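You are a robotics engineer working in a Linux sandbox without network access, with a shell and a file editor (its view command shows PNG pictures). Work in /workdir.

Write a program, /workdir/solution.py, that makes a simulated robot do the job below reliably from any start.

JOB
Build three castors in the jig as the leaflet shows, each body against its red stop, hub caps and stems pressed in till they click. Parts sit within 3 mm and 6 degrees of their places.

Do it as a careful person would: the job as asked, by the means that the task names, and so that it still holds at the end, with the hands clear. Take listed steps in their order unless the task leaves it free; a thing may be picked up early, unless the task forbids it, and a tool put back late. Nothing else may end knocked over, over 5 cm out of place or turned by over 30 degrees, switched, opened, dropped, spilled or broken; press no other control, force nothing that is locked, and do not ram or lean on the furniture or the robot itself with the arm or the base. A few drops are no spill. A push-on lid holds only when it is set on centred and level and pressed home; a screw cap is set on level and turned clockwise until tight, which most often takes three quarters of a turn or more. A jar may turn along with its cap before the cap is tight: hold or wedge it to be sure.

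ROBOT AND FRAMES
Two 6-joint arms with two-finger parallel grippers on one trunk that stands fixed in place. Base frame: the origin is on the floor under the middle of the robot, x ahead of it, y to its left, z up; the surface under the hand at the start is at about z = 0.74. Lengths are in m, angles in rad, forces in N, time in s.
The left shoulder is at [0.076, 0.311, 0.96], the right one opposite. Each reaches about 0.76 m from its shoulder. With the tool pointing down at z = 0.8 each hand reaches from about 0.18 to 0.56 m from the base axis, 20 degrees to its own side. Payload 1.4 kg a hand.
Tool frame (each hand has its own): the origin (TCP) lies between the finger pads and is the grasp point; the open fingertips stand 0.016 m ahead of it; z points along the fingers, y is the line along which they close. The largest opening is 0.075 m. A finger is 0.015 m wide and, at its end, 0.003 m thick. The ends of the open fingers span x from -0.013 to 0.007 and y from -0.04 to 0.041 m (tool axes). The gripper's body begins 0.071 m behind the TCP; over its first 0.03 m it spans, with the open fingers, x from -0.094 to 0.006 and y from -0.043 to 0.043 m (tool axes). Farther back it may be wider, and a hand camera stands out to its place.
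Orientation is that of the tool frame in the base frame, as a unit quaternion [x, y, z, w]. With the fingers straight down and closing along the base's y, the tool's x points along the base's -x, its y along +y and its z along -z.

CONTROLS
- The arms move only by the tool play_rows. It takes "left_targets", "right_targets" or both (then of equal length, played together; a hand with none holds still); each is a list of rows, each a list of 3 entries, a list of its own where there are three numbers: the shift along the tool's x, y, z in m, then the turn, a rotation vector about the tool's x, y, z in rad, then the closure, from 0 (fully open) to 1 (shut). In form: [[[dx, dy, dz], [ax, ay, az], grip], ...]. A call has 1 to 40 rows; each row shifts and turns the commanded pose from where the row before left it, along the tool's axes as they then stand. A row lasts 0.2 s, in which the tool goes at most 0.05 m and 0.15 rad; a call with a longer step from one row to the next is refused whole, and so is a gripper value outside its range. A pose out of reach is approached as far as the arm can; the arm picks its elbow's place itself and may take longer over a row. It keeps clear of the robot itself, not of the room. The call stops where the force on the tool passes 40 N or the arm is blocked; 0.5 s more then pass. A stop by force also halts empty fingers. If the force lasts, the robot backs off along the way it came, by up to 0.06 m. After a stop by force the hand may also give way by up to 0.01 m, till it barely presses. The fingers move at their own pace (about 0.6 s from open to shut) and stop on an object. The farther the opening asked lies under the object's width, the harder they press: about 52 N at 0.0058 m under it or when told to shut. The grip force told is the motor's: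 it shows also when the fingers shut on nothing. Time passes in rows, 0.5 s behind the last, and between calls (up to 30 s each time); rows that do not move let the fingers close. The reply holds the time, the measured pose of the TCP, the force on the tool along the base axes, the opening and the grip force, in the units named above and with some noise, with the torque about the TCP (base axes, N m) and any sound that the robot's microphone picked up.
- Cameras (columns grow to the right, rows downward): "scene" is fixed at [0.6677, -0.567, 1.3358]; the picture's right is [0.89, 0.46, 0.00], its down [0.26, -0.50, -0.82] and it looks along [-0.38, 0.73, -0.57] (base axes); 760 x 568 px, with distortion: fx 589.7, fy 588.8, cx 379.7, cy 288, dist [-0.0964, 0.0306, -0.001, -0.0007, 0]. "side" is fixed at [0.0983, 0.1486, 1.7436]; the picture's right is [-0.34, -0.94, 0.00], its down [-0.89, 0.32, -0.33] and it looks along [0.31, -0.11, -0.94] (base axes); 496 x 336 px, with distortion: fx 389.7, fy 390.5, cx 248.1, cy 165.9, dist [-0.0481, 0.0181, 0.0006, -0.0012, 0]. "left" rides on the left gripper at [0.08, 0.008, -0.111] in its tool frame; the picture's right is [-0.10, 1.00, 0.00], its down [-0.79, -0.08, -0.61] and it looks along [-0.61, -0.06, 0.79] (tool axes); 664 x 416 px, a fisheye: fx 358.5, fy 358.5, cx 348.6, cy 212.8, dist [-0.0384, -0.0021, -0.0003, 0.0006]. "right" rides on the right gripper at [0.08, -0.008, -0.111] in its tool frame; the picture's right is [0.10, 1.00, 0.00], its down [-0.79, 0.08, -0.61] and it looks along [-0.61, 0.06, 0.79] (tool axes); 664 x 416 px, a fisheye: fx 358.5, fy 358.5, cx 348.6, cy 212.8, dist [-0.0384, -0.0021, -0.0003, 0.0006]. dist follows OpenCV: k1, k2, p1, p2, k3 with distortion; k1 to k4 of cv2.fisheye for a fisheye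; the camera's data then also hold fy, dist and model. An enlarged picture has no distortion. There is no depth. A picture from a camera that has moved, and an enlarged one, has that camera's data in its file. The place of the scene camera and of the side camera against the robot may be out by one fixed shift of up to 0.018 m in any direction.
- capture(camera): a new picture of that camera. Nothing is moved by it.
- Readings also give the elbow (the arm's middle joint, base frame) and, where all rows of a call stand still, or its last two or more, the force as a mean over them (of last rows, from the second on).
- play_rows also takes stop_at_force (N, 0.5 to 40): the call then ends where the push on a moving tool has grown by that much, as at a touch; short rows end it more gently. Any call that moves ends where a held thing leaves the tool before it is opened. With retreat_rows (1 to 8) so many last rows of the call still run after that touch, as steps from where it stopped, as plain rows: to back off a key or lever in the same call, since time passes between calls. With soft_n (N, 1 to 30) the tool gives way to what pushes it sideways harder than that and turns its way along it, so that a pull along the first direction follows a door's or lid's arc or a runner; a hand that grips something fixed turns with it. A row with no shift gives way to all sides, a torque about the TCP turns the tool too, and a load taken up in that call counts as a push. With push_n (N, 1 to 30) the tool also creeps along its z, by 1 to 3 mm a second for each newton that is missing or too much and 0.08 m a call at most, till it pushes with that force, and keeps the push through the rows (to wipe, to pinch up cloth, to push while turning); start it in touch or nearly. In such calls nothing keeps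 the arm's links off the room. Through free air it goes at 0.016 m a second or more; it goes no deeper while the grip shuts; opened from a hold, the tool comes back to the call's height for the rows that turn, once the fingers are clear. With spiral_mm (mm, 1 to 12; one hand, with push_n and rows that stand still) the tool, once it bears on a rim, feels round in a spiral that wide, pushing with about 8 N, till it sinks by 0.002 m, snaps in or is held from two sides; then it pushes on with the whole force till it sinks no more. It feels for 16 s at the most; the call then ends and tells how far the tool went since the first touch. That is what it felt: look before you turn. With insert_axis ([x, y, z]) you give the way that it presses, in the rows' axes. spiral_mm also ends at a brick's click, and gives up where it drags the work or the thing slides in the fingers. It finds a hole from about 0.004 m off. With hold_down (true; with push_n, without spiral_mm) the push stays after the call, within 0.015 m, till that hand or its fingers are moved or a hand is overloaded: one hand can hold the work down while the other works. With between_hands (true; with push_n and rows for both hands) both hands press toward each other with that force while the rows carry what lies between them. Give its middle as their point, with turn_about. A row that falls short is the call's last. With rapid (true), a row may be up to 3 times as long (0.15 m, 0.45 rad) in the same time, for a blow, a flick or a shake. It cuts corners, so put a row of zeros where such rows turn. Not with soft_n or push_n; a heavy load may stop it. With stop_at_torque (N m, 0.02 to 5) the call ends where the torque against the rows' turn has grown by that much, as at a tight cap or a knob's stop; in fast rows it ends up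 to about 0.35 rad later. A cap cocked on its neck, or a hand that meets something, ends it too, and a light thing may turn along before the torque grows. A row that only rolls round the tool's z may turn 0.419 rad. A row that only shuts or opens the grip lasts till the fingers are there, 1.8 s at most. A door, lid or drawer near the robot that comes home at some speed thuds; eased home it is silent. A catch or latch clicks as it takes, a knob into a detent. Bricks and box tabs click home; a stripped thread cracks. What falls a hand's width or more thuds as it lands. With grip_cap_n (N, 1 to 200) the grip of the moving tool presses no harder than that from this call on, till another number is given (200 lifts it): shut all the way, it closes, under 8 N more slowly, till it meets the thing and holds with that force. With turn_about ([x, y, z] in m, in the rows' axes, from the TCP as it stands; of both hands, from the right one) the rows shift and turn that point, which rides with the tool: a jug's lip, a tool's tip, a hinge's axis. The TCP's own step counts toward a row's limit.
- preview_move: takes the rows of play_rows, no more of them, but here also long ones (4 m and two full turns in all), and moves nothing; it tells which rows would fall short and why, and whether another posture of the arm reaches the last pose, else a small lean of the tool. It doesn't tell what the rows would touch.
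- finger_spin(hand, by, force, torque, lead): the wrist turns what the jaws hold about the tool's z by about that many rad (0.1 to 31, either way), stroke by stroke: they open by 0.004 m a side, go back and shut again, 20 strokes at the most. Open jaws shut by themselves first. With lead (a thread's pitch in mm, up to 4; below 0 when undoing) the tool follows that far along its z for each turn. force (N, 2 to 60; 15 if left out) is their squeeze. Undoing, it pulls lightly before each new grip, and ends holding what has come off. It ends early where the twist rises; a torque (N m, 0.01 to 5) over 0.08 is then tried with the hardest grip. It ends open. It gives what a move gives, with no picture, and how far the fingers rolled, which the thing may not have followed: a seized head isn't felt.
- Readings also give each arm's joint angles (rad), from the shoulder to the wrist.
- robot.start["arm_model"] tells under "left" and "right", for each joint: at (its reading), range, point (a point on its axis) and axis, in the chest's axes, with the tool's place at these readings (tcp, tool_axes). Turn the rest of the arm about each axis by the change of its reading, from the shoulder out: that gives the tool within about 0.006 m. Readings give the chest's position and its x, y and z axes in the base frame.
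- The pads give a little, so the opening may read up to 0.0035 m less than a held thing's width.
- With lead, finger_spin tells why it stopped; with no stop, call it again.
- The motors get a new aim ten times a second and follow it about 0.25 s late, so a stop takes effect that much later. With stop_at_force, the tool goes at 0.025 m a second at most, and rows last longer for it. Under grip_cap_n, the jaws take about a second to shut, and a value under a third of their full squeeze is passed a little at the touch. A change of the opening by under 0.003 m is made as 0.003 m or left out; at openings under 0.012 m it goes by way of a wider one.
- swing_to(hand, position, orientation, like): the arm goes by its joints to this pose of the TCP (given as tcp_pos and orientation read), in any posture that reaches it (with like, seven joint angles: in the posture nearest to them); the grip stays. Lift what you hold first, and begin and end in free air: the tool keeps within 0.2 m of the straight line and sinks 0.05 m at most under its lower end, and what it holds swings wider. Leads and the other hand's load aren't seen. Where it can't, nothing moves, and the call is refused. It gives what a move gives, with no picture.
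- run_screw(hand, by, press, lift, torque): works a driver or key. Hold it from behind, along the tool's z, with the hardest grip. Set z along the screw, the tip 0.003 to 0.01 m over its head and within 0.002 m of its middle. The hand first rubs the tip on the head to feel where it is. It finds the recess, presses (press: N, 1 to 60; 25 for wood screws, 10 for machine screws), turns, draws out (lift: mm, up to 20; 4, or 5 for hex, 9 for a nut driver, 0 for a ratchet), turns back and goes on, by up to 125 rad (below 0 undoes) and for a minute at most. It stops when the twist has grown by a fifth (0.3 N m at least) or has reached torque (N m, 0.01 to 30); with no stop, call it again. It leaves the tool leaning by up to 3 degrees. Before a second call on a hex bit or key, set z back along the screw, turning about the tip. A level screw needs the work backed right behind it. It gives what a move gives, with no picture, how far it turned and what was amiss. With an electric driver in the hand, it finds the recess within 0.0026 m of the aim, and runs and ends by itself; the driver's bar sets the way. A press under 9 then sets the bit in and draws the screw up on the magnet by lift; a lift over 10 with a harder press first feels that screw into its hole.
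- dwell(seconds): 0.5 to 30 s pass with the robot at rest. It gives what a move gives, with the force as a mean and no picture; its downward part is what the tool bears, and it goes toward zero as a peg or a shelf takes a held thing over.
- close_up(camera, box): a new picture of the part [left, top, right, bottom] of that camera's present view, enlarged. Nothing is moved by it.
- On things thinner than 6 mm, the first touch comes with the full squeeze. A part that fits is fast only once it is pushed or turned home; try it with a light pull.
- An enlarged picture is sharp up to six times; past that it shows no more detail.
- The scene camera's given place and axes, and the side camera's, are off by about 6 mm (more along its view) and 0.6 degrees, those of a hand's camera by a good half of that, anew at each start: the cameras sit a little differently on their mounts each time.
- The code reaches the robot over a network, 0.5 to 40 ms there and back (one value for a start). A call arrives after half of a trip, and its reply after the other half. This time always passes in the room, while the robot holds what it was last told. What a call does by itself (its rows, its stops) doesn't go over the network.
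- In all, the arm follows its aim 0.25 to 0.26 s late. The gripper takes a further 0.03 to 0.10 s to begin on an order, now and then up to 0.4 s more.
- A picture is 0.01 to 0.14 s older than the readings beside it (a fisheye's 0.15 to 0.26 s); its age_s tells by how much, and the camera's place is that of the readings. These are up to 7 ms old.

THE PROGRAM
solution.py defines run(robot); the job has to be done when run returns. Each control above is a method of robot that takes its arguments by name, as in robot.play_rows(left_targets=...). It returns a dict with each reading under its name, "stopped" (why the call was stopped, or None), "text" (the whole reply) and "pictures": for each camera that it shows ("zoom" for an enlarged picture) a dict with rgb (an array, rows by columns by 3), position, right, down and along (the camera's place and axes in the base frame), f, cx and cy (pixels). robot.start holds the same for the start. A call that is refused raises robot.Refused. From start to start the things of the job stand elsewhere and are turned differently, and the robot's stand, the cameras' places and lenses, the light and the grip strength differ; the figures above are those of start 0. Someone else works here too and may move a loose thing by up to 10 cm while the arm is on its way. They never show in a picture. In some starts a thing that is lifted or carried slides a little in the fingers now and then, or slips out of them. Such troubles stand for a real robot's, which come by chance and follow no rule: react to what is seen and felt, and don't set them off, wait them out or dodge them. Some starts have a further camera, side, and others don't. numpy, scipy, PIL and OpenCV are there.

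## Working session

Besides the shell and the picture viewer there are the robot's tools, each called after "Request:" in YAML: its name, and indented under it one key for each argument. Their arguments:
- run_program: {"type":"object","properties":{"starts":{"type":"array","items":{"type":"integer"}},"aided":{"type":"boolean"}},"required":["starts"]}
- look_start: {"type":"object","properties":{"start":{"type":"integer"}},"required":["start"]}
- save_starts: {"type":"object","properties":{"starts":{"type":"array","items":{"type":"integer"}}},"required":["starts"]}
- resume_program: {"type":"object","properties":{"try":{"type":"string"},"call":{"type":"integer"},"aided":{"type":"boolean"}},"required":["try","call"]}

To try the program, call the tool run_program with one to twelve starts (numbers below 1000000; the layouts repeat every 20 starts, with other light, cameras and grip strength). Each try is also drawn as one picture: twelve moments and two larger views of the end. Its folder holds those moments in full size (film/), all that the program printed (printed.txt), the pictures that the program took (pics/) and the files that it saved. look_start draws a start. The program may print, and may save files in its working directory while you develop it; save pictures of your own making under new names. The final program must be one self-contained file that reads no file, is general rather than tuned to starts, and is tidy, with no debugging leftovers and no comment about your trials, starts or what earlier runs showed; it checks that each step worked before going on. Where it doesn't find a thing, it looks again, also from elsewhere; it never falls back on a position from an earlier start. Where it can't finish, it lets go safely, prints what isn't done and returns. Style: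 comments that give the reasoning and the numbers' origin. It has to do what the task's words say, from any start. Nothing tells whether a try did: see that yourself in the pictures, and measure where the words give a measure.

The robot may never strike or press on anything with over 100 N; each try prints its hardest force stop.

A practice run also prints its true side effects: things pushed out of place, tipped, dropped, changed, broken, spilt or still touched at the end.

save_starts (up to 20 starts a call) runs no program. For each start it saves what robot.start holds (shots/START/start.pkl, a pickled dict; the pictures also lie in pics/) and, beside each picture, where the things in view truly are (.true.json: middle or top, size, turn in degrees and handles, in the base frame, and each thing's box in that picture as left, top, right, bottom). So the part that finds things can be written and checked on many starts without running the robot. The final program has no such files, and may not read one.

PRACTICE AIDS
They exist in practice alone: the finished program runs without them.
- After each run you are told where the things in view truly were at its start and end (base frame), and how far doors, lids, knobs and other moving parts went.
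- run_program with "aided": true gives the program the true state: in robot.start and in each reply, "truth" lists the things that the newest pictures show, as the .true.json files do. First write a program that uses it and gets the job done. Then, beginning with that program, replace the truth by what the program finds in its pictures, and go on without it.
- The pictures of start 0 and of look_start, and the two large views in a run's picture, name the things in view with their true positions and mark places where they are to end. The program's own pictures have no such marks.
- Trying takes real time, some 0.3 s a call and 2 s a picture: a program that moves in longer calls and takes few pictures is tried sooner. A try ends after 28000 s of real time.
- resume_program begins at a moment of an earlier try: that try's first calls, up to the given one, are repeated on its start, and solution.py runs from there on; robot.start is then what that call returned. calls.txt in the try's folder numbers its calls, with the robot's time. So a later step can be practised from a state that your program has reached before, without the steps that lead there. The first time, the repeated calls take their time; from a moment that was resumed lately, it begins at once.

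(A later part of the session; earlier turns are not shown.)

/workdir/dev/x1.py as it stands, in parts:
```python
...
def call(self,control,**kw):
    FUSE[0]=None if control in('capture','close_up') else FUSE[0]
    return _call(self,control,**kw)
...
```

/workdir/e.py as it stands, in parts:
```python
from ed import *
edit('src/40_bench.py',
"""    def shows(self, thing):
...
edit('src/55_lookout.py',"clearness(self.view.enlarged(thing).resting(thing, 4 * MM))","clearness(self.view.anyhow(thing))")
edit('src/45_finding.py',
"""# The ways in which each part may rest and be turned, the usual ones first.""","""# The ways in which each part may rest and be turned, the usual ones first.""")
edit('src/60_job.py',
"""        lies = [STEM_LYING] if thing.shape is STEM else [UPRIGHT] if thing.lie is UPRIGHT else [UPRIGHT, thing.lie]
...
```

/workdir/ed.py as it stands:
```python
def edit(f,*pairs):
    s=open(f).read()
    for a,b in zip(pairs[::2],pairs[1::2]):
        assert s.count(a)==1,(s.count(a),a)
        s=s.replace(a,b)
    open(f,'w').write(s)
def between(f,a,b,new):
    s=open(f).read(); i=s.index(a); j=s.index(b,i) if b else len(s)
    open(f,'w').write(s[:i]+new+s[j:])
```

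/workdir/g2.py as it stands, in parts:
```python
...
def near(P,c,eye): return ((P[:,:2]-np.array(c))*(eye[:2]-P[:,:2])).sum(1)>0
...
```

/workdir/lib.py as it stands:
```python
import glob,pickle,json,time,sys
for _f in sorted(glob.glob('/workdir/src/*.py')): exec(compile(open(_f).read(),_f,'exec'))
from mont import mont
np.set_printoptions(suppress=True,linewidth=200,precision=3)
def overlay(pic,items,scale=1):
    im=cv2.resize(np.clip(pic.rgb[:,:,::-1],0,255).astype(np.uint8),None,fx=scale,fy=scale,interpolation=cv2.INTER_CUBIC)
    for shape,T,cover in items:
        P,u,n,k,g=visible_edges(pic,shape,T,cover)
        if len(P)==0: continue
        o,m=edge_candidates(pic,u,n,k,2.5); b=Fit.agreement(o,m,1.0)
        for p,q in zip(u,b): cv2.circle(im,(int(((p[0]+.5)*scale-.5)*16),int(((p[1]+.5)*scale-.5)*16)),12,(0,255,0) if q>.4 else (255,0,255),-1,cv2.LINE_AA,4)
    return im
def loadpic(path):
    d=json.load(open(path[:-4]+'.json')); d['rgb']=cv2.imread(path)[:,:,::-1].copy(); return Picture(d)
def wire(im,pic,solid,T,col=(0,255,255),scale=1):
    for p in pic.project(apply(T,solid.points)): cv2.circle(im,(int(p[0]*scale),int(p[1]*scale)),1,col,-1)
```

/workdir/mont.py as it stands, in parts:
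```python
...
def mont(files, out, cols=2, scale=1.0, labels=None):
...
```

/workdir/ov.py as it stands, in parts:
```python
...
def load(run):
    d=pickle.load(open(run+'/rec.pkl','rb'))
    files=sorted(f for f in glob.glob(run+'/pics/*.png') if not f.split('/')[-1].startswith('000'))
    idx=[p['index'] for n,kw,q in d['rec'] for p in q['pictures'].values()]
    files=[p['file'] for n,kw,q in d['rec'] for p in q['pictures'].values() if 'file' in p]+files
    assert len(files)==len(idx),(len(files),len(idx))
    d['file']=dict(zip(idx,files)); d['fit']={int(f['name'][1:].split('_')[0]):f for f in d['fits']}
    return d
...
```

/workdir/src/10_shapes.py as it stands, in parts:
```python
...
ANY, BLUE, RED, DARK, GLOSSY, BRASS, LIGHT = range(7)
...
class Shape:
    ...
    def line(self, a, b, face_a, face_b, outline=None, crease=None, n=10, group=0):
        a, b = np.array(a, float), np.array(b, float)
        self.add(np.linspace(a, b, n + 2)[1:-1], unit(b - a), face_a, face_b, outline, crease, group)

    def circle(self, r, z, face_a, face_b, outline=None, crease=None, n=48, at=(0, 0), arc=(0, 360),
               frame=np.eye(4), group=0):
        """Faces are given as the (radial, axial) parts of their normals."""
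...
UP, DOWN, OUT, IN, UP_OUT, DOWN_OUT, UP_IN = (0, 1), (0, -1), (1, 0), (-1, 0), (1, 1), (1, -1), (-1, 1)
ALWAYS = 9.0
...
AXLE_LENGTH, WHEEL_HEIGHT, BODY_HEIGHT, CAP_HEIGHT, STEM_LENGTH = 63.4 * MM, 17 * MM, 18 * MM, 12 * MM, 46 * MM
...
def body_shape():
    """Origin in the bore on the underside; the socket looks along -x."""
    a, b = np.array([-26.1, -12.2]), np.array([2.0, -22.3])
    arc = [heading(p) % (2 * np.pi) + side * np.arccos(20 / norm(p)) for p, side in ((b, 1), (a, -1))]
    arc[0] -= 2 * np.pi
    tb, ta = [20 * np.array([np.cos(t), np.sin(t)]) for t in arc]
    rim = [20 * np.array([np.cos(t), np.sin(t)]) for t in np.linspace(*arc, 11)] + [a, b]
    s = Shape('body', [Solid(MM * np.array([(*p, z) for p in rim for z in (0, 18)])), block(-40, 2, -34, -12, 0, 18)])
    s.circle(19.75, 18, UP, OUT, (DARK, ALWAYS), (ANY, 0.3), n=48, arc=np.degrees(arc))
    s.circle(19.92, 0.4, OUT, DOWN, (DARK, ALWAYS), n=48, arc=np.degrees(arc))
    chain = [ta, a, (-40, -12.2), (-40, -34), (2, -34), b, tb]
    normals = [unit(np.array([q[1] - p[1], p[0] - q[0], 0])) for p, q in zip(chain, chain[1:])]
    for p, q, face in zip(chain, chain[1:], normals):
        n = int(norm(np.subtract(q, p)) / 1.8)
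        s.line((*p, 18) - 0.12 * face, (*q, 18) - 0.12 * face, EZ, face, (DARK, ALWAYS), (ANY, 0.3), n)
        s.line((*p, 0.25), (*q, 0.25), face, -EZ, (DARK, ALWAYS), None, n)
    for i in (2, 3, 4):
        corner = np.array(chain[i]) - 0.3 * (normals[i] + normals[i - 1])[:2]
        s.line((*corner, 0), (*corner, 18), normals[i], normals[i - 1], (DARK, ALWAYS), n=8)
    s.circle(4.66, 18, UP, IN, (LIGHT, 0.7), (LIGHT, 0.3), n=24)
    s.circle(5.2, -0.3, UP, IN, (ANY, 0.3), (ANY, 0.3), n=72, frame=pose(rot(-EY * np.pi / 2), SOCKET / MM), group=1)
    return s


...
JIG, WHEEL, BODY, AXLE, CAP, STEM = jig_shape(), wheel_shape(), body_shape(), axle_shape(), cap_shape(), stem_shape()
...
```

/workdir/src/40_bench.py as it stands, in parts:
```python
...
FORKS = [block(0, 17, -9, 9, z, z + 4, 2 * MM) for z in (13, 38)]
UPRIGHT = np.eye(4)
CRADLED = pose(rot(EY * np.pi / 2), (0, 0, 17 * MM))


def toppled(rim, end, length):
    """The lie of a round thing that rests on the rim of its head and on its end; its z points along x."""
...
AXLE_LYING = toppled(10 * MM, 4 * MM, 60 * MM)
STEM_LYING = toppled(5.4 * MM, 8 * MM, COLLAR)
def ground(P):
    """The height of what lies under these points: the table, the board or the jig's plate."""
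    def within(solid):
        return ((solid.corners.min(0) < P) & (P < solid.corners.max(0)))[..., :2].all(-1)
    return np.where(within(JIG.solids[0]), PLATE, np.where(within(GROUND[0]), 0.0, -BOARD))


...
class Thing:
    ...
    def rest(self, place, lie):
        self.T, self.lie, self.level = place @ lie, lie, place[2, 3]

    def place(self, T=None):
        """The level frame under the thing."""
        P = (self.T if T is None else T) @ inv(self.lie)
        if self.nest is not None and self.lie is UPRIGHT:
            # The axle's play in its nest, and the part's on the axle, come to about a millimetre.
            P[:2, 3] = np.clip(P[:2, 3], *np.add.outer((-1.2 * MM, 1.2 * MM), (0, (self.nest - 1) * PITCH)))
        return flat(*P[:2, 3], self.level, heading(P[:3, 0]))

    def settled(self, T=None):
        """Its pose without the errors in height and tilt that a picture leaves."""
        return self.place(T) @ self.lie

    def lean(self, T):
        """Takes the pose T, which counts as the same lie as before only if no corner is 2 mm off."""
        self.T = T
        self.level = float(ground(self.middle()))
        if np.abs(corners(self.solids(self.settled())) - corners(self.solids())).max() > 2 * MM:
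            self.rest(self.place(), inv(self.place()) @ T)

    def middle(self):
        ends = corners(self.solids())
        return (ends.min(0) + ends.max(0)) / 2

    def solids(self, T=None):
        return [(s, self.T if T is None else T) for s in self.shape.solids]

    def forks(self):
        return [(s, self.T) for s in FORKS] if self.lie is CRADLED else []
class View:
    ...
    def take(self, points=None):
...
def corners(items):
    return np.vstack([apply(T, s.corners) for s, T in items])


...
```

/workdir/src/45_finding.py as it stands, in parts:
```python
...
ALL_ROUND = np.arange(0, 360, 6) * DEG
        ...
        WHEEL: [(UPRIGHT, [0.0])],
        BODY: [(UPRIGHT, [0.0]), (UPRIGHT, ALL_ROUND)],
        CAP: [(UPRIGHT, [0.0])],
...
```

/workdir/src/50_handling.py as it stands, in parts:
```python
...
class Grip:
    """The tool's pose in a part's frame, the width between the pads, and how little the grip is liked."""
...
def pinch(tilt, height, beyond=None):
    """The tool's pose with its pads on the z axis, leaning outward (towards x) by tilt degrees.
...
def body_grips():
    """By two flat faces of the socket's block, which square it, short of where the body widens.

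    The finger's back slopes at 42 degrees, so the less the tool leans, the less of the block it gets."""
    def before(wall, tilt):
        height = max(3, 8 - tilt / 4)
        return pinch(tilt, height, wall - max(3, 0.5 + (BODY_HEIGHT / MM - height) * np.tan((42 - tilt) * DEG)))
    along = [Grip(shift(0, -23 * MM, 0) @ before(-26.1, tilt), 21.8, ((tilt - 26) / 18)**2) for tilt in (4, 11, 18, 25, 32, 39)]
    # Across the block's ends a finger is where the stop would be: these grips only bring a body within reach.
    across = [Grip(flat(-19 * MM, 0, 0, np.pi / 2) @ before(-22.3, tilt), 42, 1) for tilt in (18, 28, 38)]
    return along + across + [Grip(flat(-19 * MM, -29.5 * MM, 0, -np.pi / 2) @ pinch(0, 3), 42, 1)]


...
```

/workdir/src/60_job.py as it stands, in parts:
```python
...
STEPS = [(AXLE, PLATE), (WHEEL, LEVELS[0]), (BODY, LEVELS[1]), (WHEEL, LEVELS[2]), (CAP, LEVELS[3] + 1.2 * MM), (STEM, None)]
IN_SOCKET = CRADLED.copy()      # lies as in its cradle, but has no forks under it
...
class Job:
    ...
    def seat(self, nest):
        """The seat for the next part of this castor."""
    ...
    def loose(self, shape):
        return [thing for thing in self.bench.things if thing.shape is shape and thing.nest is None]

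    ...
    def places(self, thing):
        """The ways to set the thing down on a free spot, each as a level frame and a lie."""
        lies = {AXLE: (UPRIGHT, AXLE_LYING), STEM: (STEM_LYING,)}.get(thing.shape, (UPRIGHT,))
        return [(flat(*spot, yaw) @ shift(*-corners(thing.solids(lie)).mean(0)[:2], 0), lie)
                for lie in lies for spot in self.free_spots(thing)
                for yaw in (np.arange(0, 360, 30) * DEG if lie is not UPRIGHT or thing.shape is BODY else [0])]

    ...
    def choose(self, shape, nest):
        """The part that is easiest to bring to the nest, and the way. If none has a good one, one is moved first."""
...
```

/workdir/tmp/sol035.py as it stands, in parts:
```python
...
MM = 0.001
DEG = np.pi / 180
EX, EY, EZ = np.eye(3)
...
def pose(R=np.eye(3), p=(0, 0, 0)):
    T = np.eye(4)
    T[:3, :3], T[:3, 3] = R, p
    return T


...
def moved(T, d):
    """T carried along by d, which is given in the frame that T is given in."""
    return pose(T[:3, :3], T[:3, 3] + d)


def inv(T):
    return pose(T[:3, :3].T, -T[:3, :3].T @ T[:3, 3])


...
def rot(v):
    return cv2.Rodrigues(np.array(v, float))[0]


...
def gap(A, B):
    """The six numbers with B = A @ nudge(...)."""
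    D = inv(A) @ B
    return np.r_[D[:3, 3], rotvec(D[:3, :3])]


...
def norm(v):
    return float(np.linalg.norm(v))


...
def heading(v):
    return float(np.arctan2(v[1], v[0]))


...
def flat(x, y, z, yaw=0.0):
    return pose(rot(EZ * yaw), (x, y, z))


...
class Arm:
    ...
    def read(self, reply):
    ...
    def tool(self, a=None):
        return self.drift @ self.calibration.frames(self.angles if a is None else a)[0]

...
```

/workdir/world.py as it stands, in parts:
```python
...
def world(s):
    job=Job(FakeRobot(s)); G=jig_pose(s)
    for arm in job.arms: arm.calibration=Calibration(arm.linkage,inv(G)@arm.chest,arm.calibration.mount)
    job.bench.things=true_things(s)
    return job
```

Request:
run_program:
  starts: [70,72,77,68]
  aided: true

```text
start 70: the program ran to its end; ended at 1403 s after 708 calls; force stops 0; side effects: none; picture: runs/036_start70/film.png
truly, at the start (base frame, m): castor axle middle [0.338, 0.02, 0.78], turned -82.0 degrees; castor wheel middle [0.33, 0.445, 0.757], turned -63.0 degrees; castor wheel middle [0.35, 0.335, 0.757], turned -90.0 degrees; castor body middle [0.36, -0.062, 0.758], turned -90.0 degrees; castor axle middle [0.314, -0.154, 0.78], turned -69.0 degrees; castor wheel middle [0.43, 0.415, 0.757], turned -90.0 degrees; castor wheel middle [0.43, 0.335, 0.757], turned -90.0 degrees; castor body middle [0.45, -0.062, 0.758], turned -90.0 degrees; castor axle middle [0.366, -0.158, 0.78], turned 132.0 degrees; castor wheel middle [0.51, 0.415, 0.757], turned -90.0 degrees; castor wheel middle [0.51, 0.335, 0.757], turned -90.0 degrees; castor body middle [0.54, -0.062, 0.758], turned -90.0 degrees; hub cap middle [0.6, 0.19, 0.755], turned -90.0 degrees; castor stem middle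 [0.592, 0.406, 0.766], turned -90.0 degrees; hub cap middle [0.6, 0.13, 0.755], turned -90.0 degrees; castor stem middle [0.592, 0.351, 0.766], turned -90.0 degrees
truly, at the end (base frame, m): castor axle middle [0.47, 0.055, 0.79], turned -71.0 degrees; castor wheel middle [0.349, 0.432, 0.757], turned -72.0 degrees; castor wheel middle [0.47, 0.235, 0.77], turned -151.0 degrees; castor body middle [0.38, 0.105, 0.758], turned -157.0 degrees; castor axle middle [0.47, 0.145, 0.79], turned -33.0 degrees; castor wheel middle [0.47, 0.145, 0.77], turned -162.0 degrees; castor wheel middle [0.47, 0.055, 0.77], turned -151.0 degrees; castor body middle [0.51, -0.038, 0.758], turned 153.0 degrees; castor axle middle [0.47, 0.235, 0.79], turned 180.0 degrees; castor wheel middle [0.51, 0.415, 0.757], turned -90.0 degrees; castor wheel middle [0.47, 0.055, 0.805], turned -125.0 degrees; castor body middle [0.46, 0.049, 0.788], turned -91.0 degrees; hub cap middle [0.47, 0.055, 0.821], turned -133.0 degrees; castor stem middle [0.427, 0.033, 0.788], turned -91.0 degrees; hub cap middle [0.6, 0.13, 0.755], turned -90.0 degrees; castor stem middle [0.592, 0.351, 0.766], turned -90.0 degrees
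Not done: castor 2 lacks its body and all after it: no body is to be found
Not done: castor 3 lacks its body and all after it: no body is to be found

start 72: the program ran to its end; ended at 1451 s after 785 calls; force stops 0; side effects: none; picture: runs/036_start72/film.png
truly, at the start (base frame, m): castor axle middle [0.333, -0.132, 0.78], turned 136.0 degrees; castor wheel middle [0.35, 0.415, 0.757], turned -90.0 degrees; castor wheel middle [0.35, 0.335, 0.757], turned -90.0 degrees; castor body middle [0.36, -0.062, 0.758], turned -90.0 degrees; castor axle middle [0.549, -0.165, 0.78], turned 152.0 degrees; castor wheel middle [0.43, 0.415, 0.757], turned -90.0 degrees; castor wheel middle [0.43, 0.335, 0.757], turned -90.0 degrees; castor body middle [0.45, -0.062, 0.758], turned -90.0 degrees; castor axle middle [0.342, 0.019, 0.78], turned 72.0 degrees; castor wheel middle [0.51, 0.415, 0.757], turned -90.0 degrees; castor wheel middle [0.51, 0.335, 0.757], turned -90.0 degrees; castor body middle [0.54, -0.062, 0.758], turned -90.0 degrees; hub cap middle [0.6, 0.19, 0.755], turned -90.0 degrees; castor stem middle [0.592, 0.406, 0.766], turned -90.0 degrees; hub cap middle [0.6, 0.13, 0.755], turned -90.0 degrees; castor stem middle [0.592, 0.351, 0.766], turned -90.0 degrees
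truly, at the end (base frame, m): castor axle middle [0.47, 0.145, 0.79], turned 161.0 degrees; castor wheel middle [0.47, 0.145, 0.77], turned -162.0 degrees; castor wheel middle [0.47, 0.145, 0.805], turned -127.0 degrees; castor body middle [0.387, 0.058, 0.758], turned -156.0 degrees; castor axle middle [0.469, 0.235, 0.79], turned -173.0 degrees; castor wheel middle [0.47, 0.055, 0.77], turned -149.0 degrees; castor wheel middle [0.441, 0.314, 0.757], turned -95.0 degrees; castor body middle [0.46, 0.048, 0.788], turned -91.0 degrees; castor axle middle [0.47, 0.055, 0.79], turned 84.0 degrees; castor wheel middle [0.47, 0.055, 0.805], turned -137.0 degrees; castor wheel middle [0.469, 0.235, 0.77], turned -138.0 degrees; castor body middle [0.46, 0.138, 0.788], turned -90.0 degrees; hub cap middle [0.47, 0.055, 0.821], turned -113.0 degrees; castor stem middle [0.519, 0.322, 0.757], turned 128.0 degrees; hub cap middle [0.47, 0.145, 0.821], turned -55.0 degrees; castor stem middle [0.427, 0.123, 0.788], turned -91.0 degrees
Not done: castor 3 lacks its body and all after it: no body is to be found

start 77: the program ran to its end; ended at 966 s after 548 calls; force stops 0; side effects: none; picture: runs/036_start77/film.png
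truly, at the start (base frame, m): castor axle middle [0.236, -0.034, 0.78], turned 81.0 degrees; castor wheel middle [0.279, 0.486, 0.757], turned -90.0 degrees; castor wheel middle [0.279, 0.406, 0.757], turned -90.0 degrees; castor body middle [0.289, 0.009, 0.758], turned -90.0 degrees; castor axle middle [0.497, -0.138, 0.747], turned 161.0 degrees; castor wheel middle [0.359, 0.486, 0.757], turned -90.0 degrees; castor wheel middle [0.359, 0.406, 0.757], turned -90.0 degrees; castor body middle [0.379, 0.009, 0.758], turned -90.0 degrees; castor axle middle [0.257, -0.09, 0.78], turned 61.0 degrees; castor wheel middle [0.439, 0.486, 0.757], turned -90.0 degrees; castor wheel middle [0.439, 0.406, 0.757], turned -90.0 degrees; castor body middle [0.469, 0.009, 0.758], turned -90.0 degrees; hub cap middle [0.529, 0.261, 0.755], turned -90.0 degrees; castor stem middle [0.521, 0.476, 0.766], turned -90.0 degrees; hub cap middle [0.529, 0.201, 0.755], turned -90.0 degrees; castor stem middle [0.521, 0.421, 0.766], turned -90.0 degrees
truly, at the end (base frame, m): castor axle middle [0.4, 0.215, 0.79], turned 132.0 degrees; castor wheel middle [0.4, 0.215, 0.805], turned -138.0 degrees; castor wheel middle [0.279, 0.406, 0.757], turned -90.0 degrees; castor body middle [0.289, 0.009, 0.758], turned -90.0 degrees; castor axle middle [0.497, -0.138, 0.747], turned 161.0 degrees; castor wheel middle [0.399, 0.125, 0.77], turned -175.0 degrees; castor wheel middle [0.399, 0.216, 0.77], turned -152.0 degrees; castor body middle [0.39, 0.119, 0.788], turned -91.0 degrees; castor axle middle [0.4, 0.126, 0.79], turned 94.0 degrees; castor wheel middle [0.437, 0.485, 0.757], turned -90.0 degrees; castor wheel middle [0.4, 0.125, 0.805], turned -127.0 degrees; castor body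 middle [0.39, 0.208, 0.788], turned -90.0 degrees; hub cap middle [0.4, 0.126, 0.821], turned -102.0 degrees; castor stem middle [0.356, 0.192, 0.788], turned -90.0 degrees; hub cap middle [0.581, 0.256, 0.755], turned 97.0 degrees; castor stem middle [0.356, 0.103, 0.788], turned -91.0 degrees
Not done: castor 3 lacks its axle and all after it: no axle can be brought to the nest

start 68: the program ran to its end; ended at 1345 s after 731 calls; force stops 0; side effects: none; picture: runs/036_start68/film.png
truly, at the start (base frame, m): castor axle middle [0.324, -0.17, 0.78], turned -90.0 degrees; castor wheel middle [0.29, 0.366, 0.757], turned 42.0 degrees; castor wheel middle [0.298, 0.228, 0.757], turned 58.0 degrees; castor body middle [0.324, -0.097, 0.758], turned -90.0 degrees; castor axle middle [0.277, 0.033, 0.78], turned 28.0 degrees; castor wheel middle [0.394, 0.38, 0.757], turned -90.0 degrees; castor wheel middle [0.394, 0.3, 0.757], turned -90.0 degrees; castor body middle [0.414, -0.097, 0.758], turned -90.0 degrees; castor axle middle [0.359, -0.196, 0.78], turned 99.0 degrees; castor wheel middle [0.474, 0.38, 0.757], turned -90.0 degrees; castor wheel middle [0.474, 0.3, 0.757], turned -90.0 degrees; castor body middle [0.504, -0.097, 0.758], turned -90.0 degrees; hub cap middle [0.564, 0.155, 0.755], turned -90.0 degrees; castor stem middle [0.556, 0.37, 0.766], turned -90.0 degrees; hub cap middle [0.564, 0.095, 0.755], turned -90.0 degrees; castor stem middle [0.556, 0.315, 0.766], turned -90.0 degrees
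truly, at the end (base frame, m): castor axle middle [0.435, 0.11, 0.79], turned -54.0 degrees; castor wheel middle [0.29, 0.366, 0.757], turned 42.0 degrees; castor wheel middle [0.435, 0.11, 0.805], turned 98.0 degrees; castor body middle [0.406, 0.06, 0.791], turned -66.0 degrees; castor axle middle [0.435, 0.019, 0.79], turned 40.0 degrees; castor wheel middle [0.434, 0.2, 0.77], turned -151.0 degrees; castor wheel middle [0.435, 0.019, 0.805], turned -126.0 degrees; castor body middle [0.425, 0.104, 0.788], turned -91.0 degrees; castor axle middle [0.434, 0.2, 0.79], turned 146.0 degrees; castor wheel middle [0.435, 0.11, 0.77], turned -149.0 degrees; castor wheel middle [0.435, 0.019, 0.77], turned -137.0 degrees; castor body middle [0.425, 0.012, 0.788], turned -91.0 degrees; hub cap middle [0.435, 0.019, 0.821], turned -90.0 degrees; castor stem middle [0.556, 0.37, 0.766], turned -90.0 degrees; hub cap middle [0.435, 0.11, 0.821], turned -86.0 degrees; castor stem middle [0.391, 0.089, 0.788], turned -91.0 degrees
Not done: castor 3 lacks its body and all after it: no body is to be found
```

```bash
cd /workdir; for d in runs/036_*; do echo "== $d"; grep 'DROP\|TROUBLE\|DONE\|stereo\|detour\|Traceback' $d/log.txt | grep -v 'test drop' | sed 's/TROUBLE //; s/  */ /g' | cut -c1-105 | awk '/DONE/{printf "%s%s ", substr($3,1,1),$4; n=1; next} {if(n)print ""; n=0; if ($0!=p) print; p=$0}'; echo; done
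```

```text
== runs/036_start68
 58 DROP axle at [-158.2 -72.12 23.18]
 78 DROP axle at [-24.05 -97.11 36.04]
a0 a1 
144 Trouble('the fingers do not get round the axle')
a2 
180 DROP wheel at [-41.39 269.83 74.14]
w0 
217 DROP wheel at [-37.13 190.76 81.97]
w1 w2 b0 b1 
336 DROP body at [ 2.08 42.76 103.51]
350 stereo 0.38 0.28 0.44 [-18.35 -46.6 28.26] [-0.36 0.47 0.81] False
357 stereo 0.50 0.39 0.60 [-21.86 -50.22 39.4 ] [-0.11 -0.74 0.67] False
396 stereo 0.23 0.56 0.14 [-232.06 -276.6 12.85] [-0.66 0.04 0.75] False
463 stereo 0.41 0.42 0.41 [-18.56 -47.02 27.7 ] [-0.32 0.48 0.82] False
w0 
504 DROP wheel at [-124.54 112.87 47.19]
w1 c0 
574 DROP cap at [ 53.57 -12.95 81.92]
c1 s0 s1 
== runs/036_start70
 57 DROP axle at [-132.84 -123.33 23.2 ]
a0 a1 a2 w0 w1 
208 DROP wheel at [-78.81 251.01 46.18]
219 Lost('a wheel is not where it was')
w2 
265 DROP body at [ 2.64 -112.17 90.5 ]
284 Trouble('the fingers do not get round the body')
291 Trouble('the fingers do not get round the body')
306 DROP body at [ 75.28 -188.26 33. ]
b0 
369 DROP body at [ -3.82 -19.84 97.54]
w0 
621 DROP cap at [ 13.26 -80.76 92.99]
c0 s0 
== runs/036_start72
a0 
 90 DROP axle at [-136.24 -276.57 24.45]
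a1 a2 
162 DROP wheel at [ -1.33 102.32 93.57]
w0 w1 
221 DROP wheel at [-117.83 189.86 44.21]
w2 
261 Stopped('stopped in row 6 (left hand): the held thing left the tool; the commanded pose is now the me
b0 
308 DROP body at [ 78.57 -170.38 60.01]
332 DROP body at [ 74.43 -191.39 38.54]
350 DROP body at [-100.41 -198.73 45.42]
b1 
404 DROP body at [ -55.84 -134.14 90.08]
422 DROP body at [-34.35 -89.99 92.92]
438 DROP body at [-15.6 -37.56 105.09]
w0 w1 
586 Lost('a cap is not where it was')
593 Lost('a cap is not where it was')
c0 c1 
678 DROP stem at [ 73.27 130.61 117.53]
s0 s1 
== runs/036_start77
 29 stereo 0.59 0.61 0.54 [-120.65 191.17 10.73] [ 0.01 -0. 1. ] False
 56 stereo 0.40 0.50 0.31 [ 38.7 186.89 14.46] [-0.35 0.13 0.93] False
 77 stereo 0.59 0.66 0.53 [ 94.23 -353.77 -3.84] [ 0.08 -1. -0.05] False
a0 a1 
124 Trouble('no axle can be brought to the nest')
w0 w1 b0 b1 
237 DROP wheel at [ 47.09 125.29 88.71]
w0 
278 DROP wheel at [ 41.35 253.79 31.31]
w1 c0 
362 DROP cap at [ 6.3 -1.26 97.49]
373 Lost('a cap is not where it was')
c1 
420 DROP stem at [ 2.61 -38.34 107.55]
434 stereo 0.59 0.60 0.58 [40.55 19.53 18.91] [ 0.97 0.01 -0.25] False
s0 
492 DROP stem at [ 98.45 260.68 41.48]
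s1 
```

```bash
cd /workdir && grep -n 'confirm\|candidate body' runs/036_start70/log.txt | awk '$2>=369 && $2<=400' | cut -c1-90 | head -20; ls runs/036_start70/pics | sed -n 1,3p; cat > shp.py <<'E'
"""shp.py run cols size call... -> tmp/ov.png (raw pictures by call number)"""
exec(open('/workdir/ov.py').read().split("if __name__")[0])
ims=[];labs=[];cols,size=int(sys.argv[1]),int(sys.argv[2])
for a in sys.argv[3:]:
    if a.startswith('runs'): d=load(a); r=a; continue
    k=min(d['file'],key=lambda i:abs(i-int(a))); pic=loadpic(d['file'][k]); ims.append(overlay(pic,[],size/max(pic.rgb.shape[:2]))); labs.append('%s %d'%(r[-2:],k))
mont(ims,'tmp/ov.png',cols,1,labs)
E
python3 shp.py 2 664 runs/036_start70 373 376 runs/036_start72 442 runs/036_start68 343
```

```text
000_left.json
000_left.png
000_right.json
```

View /workdir/tmp/ov.png

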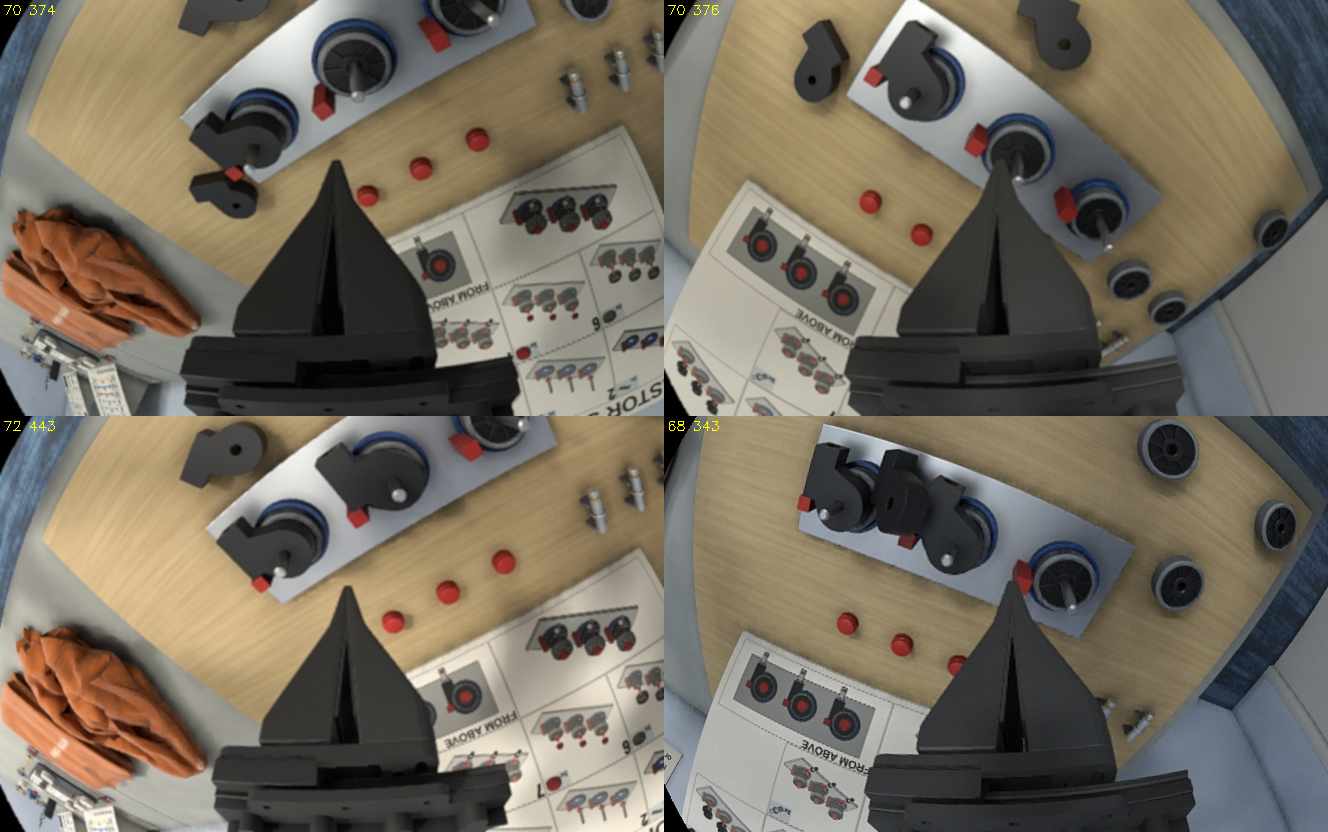

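```bash
cd /workdir && grep 'candidate body\|confirm body\|guess\|stereo\| ways body' runs/036_start70/log.txt | awk '$1>=265 && $1<=400' | cut -c1-100 | head -30; grep -h 'candidate body' runs/03[45]_*/log.txt | awk '{print $5}' | sort | uniq -c | awk '{printf "%s x%s; ",$2,$1}'; grep -n 'FINGER\b\|FINGER =\|FINGER_FRONT =\|PADS =\|FINGERS_DOWN =' src/*.py | head; sed -n 222,262p src/10_shapes.py; cat plan2.py | head -40
```

```text
272 candidate body 0.36 0.35 [  46. -190.    0.] -18.00
272 candidate body 0.34 0.33 [  16. -208.    0.] -174.00
272 candidate body 0.25 0.44 [  78. -201.    1.] -72.23
272 candidate body 0.25 0.26 [  18. -166.    0.] 36.00
272 candidate body 0.23 0.30 [  -5. -164.    0.] 72.00
272 candidate body 0.21 0.23 [  41. -215.    0.] -96.00
273 confirm body 0.23 [  46. -190.    0.]
274 guess 0.27 [  42.04 -192.62   14.93] [-0.43  0.26  0.86]
275 confirm body 0.18 [  16. -208.    0.]
276 guess 0.23 [  -5.49 -209.38   32.05] [0.23 0.41 0.88]
276 ways body 0 0.95 right 2
284 ways body 0 0.67 right 2
291 ways body 0 1.07 right 2
313 candidate body 0.50 0.83 [  84. -203.   -2.] -4.28
313 candidate body 0.34 0.38 [  52. -178.   -0.] -14.53
313 candidate body 0.24 0.31 [  34. -178.    0.] -30.00
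313 candidate body 0.23 0.28 [  40. -214.    0.] -114.00
313 candidate body 0.23 0.21 [  65. -211.    0.] -114.00
313 candidate body 0.23 0.29 [   7. -197.    0.] 156.00
314 confirm body 0.30 [  52. -178.   -0.]
315 guess 0.30 [  47.95 -179.64    4.81] [0.05 0.02 1.  ]
316 confirm body 0.02 [  34. -178.    0.]
317 guess 0.19 [  35.69 -185.8    20.84] [-0.32  0.2   0.93]
317 ways body 0 1.09 right 2
355 ways body 1 1.20 left 1
376 candidate body 0.32 0.53 [-88. -28.   0.] 7.80
379 confirm body 0.15 [-88. -28.   0.]
380 guess 0.29 [-87.11 -28.28   0.53] [0.02 0.02 1.  ]
380 candidate body 0.32 0.53 [-88. -28.   0.] 7.80
380 candidate body 0.21 0.40 [-132.  -48.   -0.] 115.68
0.23 x1; 0.24 x1; 0.30 x1; 0.31 x1; 0.36 x1; 0.50 x1; 0.66 x1; 0.85 x2; 0.86 x1; 0.89 x1; 0.90 x6; 0.91 x4; 0.92 x4; 0.93 x4; 0.94 x4; 0.95 x10; 0.96 x9; 0.97 x5; src/10_shapes.py:224:FINGER = [(16, -6, 0, 2.0), (-13, -32.5, 0.4, 7.5), (-41, -60, 1.8, 18.5), (-50, -96, 2, 21), (-71, -96, 2.5, 25)]
src/10_shapes.py:225:FINGER_FRONT = 6
src/10_shapes.py:226:PADS = EZ * 12 * MM        # the middle of the pads
src/10_shapes.py:231:    rings = [[(x, side * y, z) for x in (FINGER_FRONT, back) for y in (pad, outside)] for z, back, pad, outside in FINGER]
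src/30_arm.py:6:FINGERS_DOWN = np.diag([-1.0, 1.0, -1.0])
src/50_handling.py:17:    tips = np.array([(FINGER_FRONT, 0, FINGER[0][0]), (FINGER[0][1], 0, FINGER[0][0])]) @ R.T

# A finger's cross-sections in the tool frame: z, x of its back, y of its pad and of its outside (mm).
FINGER = [(16, -6, 0, 2.0), (-13, -32.5, 0.4, 7.5), (-41, -60, 1.8, 18.5), (-50, -96, 2, 21), (-71, -96, 2.5, 25)]
FINGER_FRONT = 6
PADS = EZ * 12 * MM        # the middle of the pads
WIDEST = 75 * MM


def finger_solids(side):
    rings = [[(x, side * y, z) for x in (FINGER_FRONT, back) for y in (pad, outside)] for z, back, pad, outside in FINGER]
    return [Solid(MM * np.vstack(rings[i:j]), pitch * MM) for i, j, pitch in ((0, 2, 2), (1, 3, 4), (2, 5, 6))]


FINGERS = {side: finger_solids(side) for side in (-1, 1)}
# The slide, the wrist, the camera's boom and the camera (either hand's).
PALM = [block(-96, 8, -43, 43, -93, -71, 8 * MM), block(-125, -13, -33, 33, -250, -93, 15 * MM),
        block(-15, 80, -14, 14, -130, -116, 8 * MM), block(70, 110, -22, 22, -142, -103, 8 * MM)]


def hand_solids(opening):
    """(solid, pose in the tool frame) for the whole hand."""
    return ([(s, shift(0, side * opening / 2, 0)) for side in (-1, 1) for s in FINGERS[side]]
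            + [(s, np.eye(4)) for s in PALM])


def open_fingers_shape():
    """The outline of the wide open fingers, by which the camera's true place on the hand is found."""
    s = Shape('fingers', [])
    outline = [((5.7, 2.3, 14), (5.7, 6.9, -12), (1, 0, 0), (-0.5, 1, 0.2), 16),
               ((5.7, 8.3, -16), (5.7, 17.4, -38), (1, 0, 0), (-0.5, 1, 0.4), 12),
               ((5, 0.45, 15.8), (-5, 0.25, 15.8), (0, -1, 0), (0, 0, 1), 10),
               ((-7, 0, 14.5), (-28, 0.7, -8), (0, -1, 0), (-1, 0, 1), 20)]
    for side in (-1, 1):
        at, flip = EY * side * WIDEST / 2 / MM, np.array([1, side, 1])
        for a, b, face_a, face_b, n in outline:
            s.line(at + flip * a, at + flip * b, flip * face_a, flip * face_b, (DARK, ALWAYS), n=n, group=side)
    return s


OPEN_FINGERS = open_fingers_shape()
exec(open('/workdir/world.py').read())
def note(*a): pass
for s in map(int,sys.argv[1:]):
    job=world(s); H=job.hands; out=[]
    def pick(thing,way): H.working=way.arm; H.cur=thing; H.take=way.take
    def set_down(arm,tool,place,lie):
        t=H.cur; out.append('[%s %s->%s %s yaw%.0f tilt %.0f/%.0f]'%(arm.side[0],(t.T[:2,3]*1e3).round().astype(int),(place[:2,3]*1e3).round().astype(int),'up' if lie is UPRIGHT else 'lie',heading(place[:3,0])/DEG,np.arccos(-H.take[2,2])/DEG,np.arccos(-tool[2,2])/DEG)); t.rest(place,lie)
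    H.pick,H.set_down=pick,set_down; H.working=job.arms[0]; t0=time.time()
    for shape,_ in STEPS:
        out.append('|'+shape.name[0].upper())
        for nest in (0,1,2):
            try: t,w=job.choose(shape,nest)
            except Trouble as e: out.append('FAIL'); t=job.loose(shape)[0]
            else: out.append('%s%.1f'%(w.arm.side[0],w.cost)+('*' if shape is AXLE and t.lie is not UPRIGHT else '')+('/%.0f'%(np.arccos(-w.take[2,2])/DEG) if shape in(BODY,STEM) else '')); H.working=w.arm
            seat=job.seat(nest)
            t.rest(seat.T@inv(IN_SOCKET),IN_SOCKET) if shape is STEM else t.rest(seat.T,UPRIGHT); t.nest=nest; job.castors[nest].append(t)
            if shape is STEM:
                c=[H.hold_cost(arm,H.vice(t,tl*DEG),WIDEST,BEND_TO_TAKE,job.bench.obstacles(arm,t,False)) for arm in job.arms for tl in(4,7,10,13,16)]
                out.append('v%.1f'%min([x for x in c if x is not None],default=99))
    print(s,' '.join(out),' %.0fs'%(time.time()-t0),flush=True)
```

```bash
cd /workdir && python3 - <<'E'
from ed import *
between('src/40_bench.py','    def lean(self, T):','    def middle(self):','''    def lean(self, T):
        """Takes the pose T, which pictures tell to some 5 degrees and 6 mm of height. Within that, the thing
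        keeps its lie; in another one, its lowest point touches the ground if it comes that near."""
        self.T = T
        self.level = float(ground(self.middle()))
        off = gap(self.settled(), T)
        if norm(off[:3]) < 6 * MM and norm(off[3:]) < 5 * DEG:
            self.T = self.settled()
        else:
            lowest = min(corners(self.solids()), key=lambda point: point[2])
            sunk = ground(lowest) - lowest[2]
            T = moved(T, EZ * sunk * (abs(sunk) < 6 * MM))
            self.rest(self.place(T), inv(self.place(T)) @ T)

''')
edit('src/40_bench.py','''CRADLED = pose(rot(EY * np.pi / 2), (0, 0, 17 * MM))
''','''CRADLED = pose(rot(EY * np.pi / 2), (0, 0, 17 * MM))
BODY_FLIPPED = pose(rot(EX * np.pi), EZ * BODY_HEIGHT)
BODY_ON_SIDE = pose(rot(EX * np.pi / 2), EZ * 34 * MM)     # on the long face of the socket's block
''')
edit('src/45_finding.py','BODY: [(UPRIGHT, [0.0]), (UPRIGHT, ALL_ROUND)],','BODY: [(UPRIGHT, [0.0]), (UPRIGHT, ALL_ROUND), (BODY_FLIPPED, ALL_ROUND), (BODY_ON_SIDE, ALL_ROUND)],')
edit('src/10_shapes.py','s.circle(19.92, 0.4, OUT, DOWN, (DARK, ALWAYS), n=48','s.circle(19.92, 0.4, OUT, DOWN, (DARK, ALWAYS), (ANY, 0.3), n=48',
 's.line((*p, 0.25), (*q, 0.25), face, -EZ, (DARK, ALWAYS), None, n)','s.line((*p, 0.25), (*q, 0.25), face, -EZ, (DARK, ALWAYS), (ANY, 0.3), n)',
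 '''    s.circle(4.66, 18, UP, IN, (LIGHT, 0.7), (LIGHT, 0.3), n=24)
''','''    for z, face in ((18, UP), (0, DOWN)):
        s.circle(4.66, z, face, IN, (LIGHT, 0.7), (LIGHT, 0.3), n=24)
''')
edit('src/50_handling.py','''    return along + across + [Grip(flat(-19 * MM, -29.5 * MM, 0, -np.pi / 2) @ pinch(0, 3), 42, 1)]
''','''    across.append(Grip(flat(-19 * MM, -29.5 * MM, 0, -np.pi / 2) @ pinch(0, 3), 42, 1))
    # By the boss and the flat beside it, leaning steeply: two quarter turns right a body that fell on its back.
    steep = [Grip(inv(lie) @ flat(0, 0, 0, lie[2, 2] * way * DEG) @ pinch(tilt, 4, 5), 40, 8)
             for lie in (UPRIGHT, BODY_FLIPPED) for way, tilt in ((249, 40), (249, 46), (69, -30), (69, -36))]
    return along + across + steep
''')
edit('src/60_job.py','''        lies = {AXLE: (UPRIGHT, AXLE_LYING), STEM: (STEM_LYING,)}.get(thing.shape, (UPRIGHT,))
''','''        lies = {AXLE: [UPRIGHT, AXLE_LYING], STEM: [STEM_LYING]}.get(thing.shape, [UPRIGHT])
        if thing.shape is BODY and thing.T[2, 2] < 0.7:
            lies.append(BODY_ON_SIDE)
''')
E
cat > plan3.py <<'E'
"""plan3.py layout : planner on odd lies"""
exec(open('/workdir/world.py').read())
def note(*a): pass
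NAMES={id(v):k for k,v in list(globals().items()) if isinstance(v,np.ndarray) and v.shape==(4,4)}
def case(s,shape,step,T,lie):
    job=world(s); H=job.hands; out=[]
    def pick(thing,way): H.working=way.arm; H.cur=thing; H.take=way.take
    def set_down(arm,tool,place,lie):
        t=H.cur; out.append('[%s ->%s %s yaw%.0f tilt %.0f/%.0f]'%(arm.side[0],(place[:2,3]*1e3).round().astype(int),NAMES.get(id(lie)),heading(place[:3,0])/DEG,np.arccos(-H.take[2,2])/DEG,np.arccos(-tool[2,2])/DEG)); t.rest(place,lie)
    H.pick,H.set_down=pick,set_down; H.working=job.arms[0]; t0=time.time()
    for k,(sh,_) in enumerate(STEPS[:step+1]):
        for nest in (0,1,2)[:2 if k==step else 3]:
            t=job.loose(sh)[0]; seat=job.seat(nest)
            t.rest(seat.T@inv(IN_SOCKET),IN_SOCKET) if sh is STEM else t.rest(seat.T,UPRIGHT); t.nest=nest; job.castors[nest].append(t)
    t=job.loose(shape)[0]; t.rest(T,lie)
    if shape is STEM: job.bench.fixtures+=[(f,flat(.1,y,0)@CRADLED) for f in FORKS for y in(.151,.206,.261)]
    try: t,w=job.choose(shape,2); out.append('%s%.1f'%(w.arm.side[0],w.cost))
    except Trouble as e: out.append('FAIL')
    print(s,shape.name,(T[:2,3]*1e3).round(),'%.0f'%(heading(T[:3,0])/DEG),' '.join(out),' %.0fs'%(time.time()-t0),flush=True)
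if __name__=='__main__':
  rng=np.random.default_rng(1)
  for s in map(int,sys.argv[2:]):
    if sys.argv[1]=='body':
        for xy in ((-.09,-.03),(.04,-.19),(.095,.0)): case(s,BODY,2,flat(*xy,0,rng.uniform(-3,3)),BODY_FLIPPED)
    if sys.argv[1]=='stem':
        case(s,STEM,5,flat(.0955,.151,0),pose(rot(EY*45*DEG),EZ*3.9*MM))
        for xy in ((-.09,.08),(.085,.1)): case(s,STEM,5,flat(*xy,0,rng.uniform(-3,3)),STEM_LYING)
E
./build.sh x1; (timeout 560 python3 plan3.py body 10 17 14 > tmp/p3a.txt 2>&1 &); timeout 500 python3 plan3.py stem 10 17 14 5; sleep 100; cat tmp/p3a.txt
```

```text
10 stem [ 96. 151.] 0 l4.4  0s
10 stem [-90.  80.] 4 l1.8  0s
10 stem [ 85. 100.] 155 FAIL  3s
17 stem [ 96. 151.] 0 l4.3  0s
17 stem [-90.  80.] -122 [l ->[-127   81] STEM_LYING yaw-60 tilt 12/12] l2.7  2s
17 stem [ 85. 100.] 154 FAIL  2s
14 stem [ 96. 151.] 0 l4.9  0s
14 stem [-90.  80.] -65 l3.2  0s
14 stem [ 85. 100.] -26 l2.2  0s
5 stem [ 96. 151.] 0 l4.3  0s
5 stem [-90.  80.] 113 l4.1  0s
5 stem [ 85. 100.] -31 l2.0  0s
10 body [-90. -30.] 4 [r ->[ -48 -214] BODY_ON_SIDE yaw-150 tilt 46/48] l10.2  5s
10 body [  40. -190.] 155 [l ->[-152  -47] BODY_ON_SIDE yaw150 tilt 46/48] [r ->[-117  -49] BODY_ON_SIDE yaw180 tilt 57/57] l10.8  7s
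10 body [95.  0.] -122 [l ->[-152  -47] BODY_ON_SIDE yaw150 tilt 46/48] [r ->[-117  -49] BODY_ON_SIDE yaw180 tilt 57/57] l10.8  7s
17 body [-90. -30.] 154 [l ->[ -59 -203] BODY_ON_SIDE yaw90 tilt 30/62] [r ->[ -48 -214] BODY_ON_SIDE yaw-150 tilt 57/57] l9.2  7s
17 body [  40. -190.] -65 [r ->[  -8 -214] BODY_ON_SIDE yaw-150 tilt 46/48] l9.2  5s
17 body [95.  0.] -26 FAIL  2s
14 body [-90. -30.] 113 FAIL  2s
14 body [  40. -190.] -31 FAIL  2s
14 body [95.  0.] 17 FAIL  2s
```

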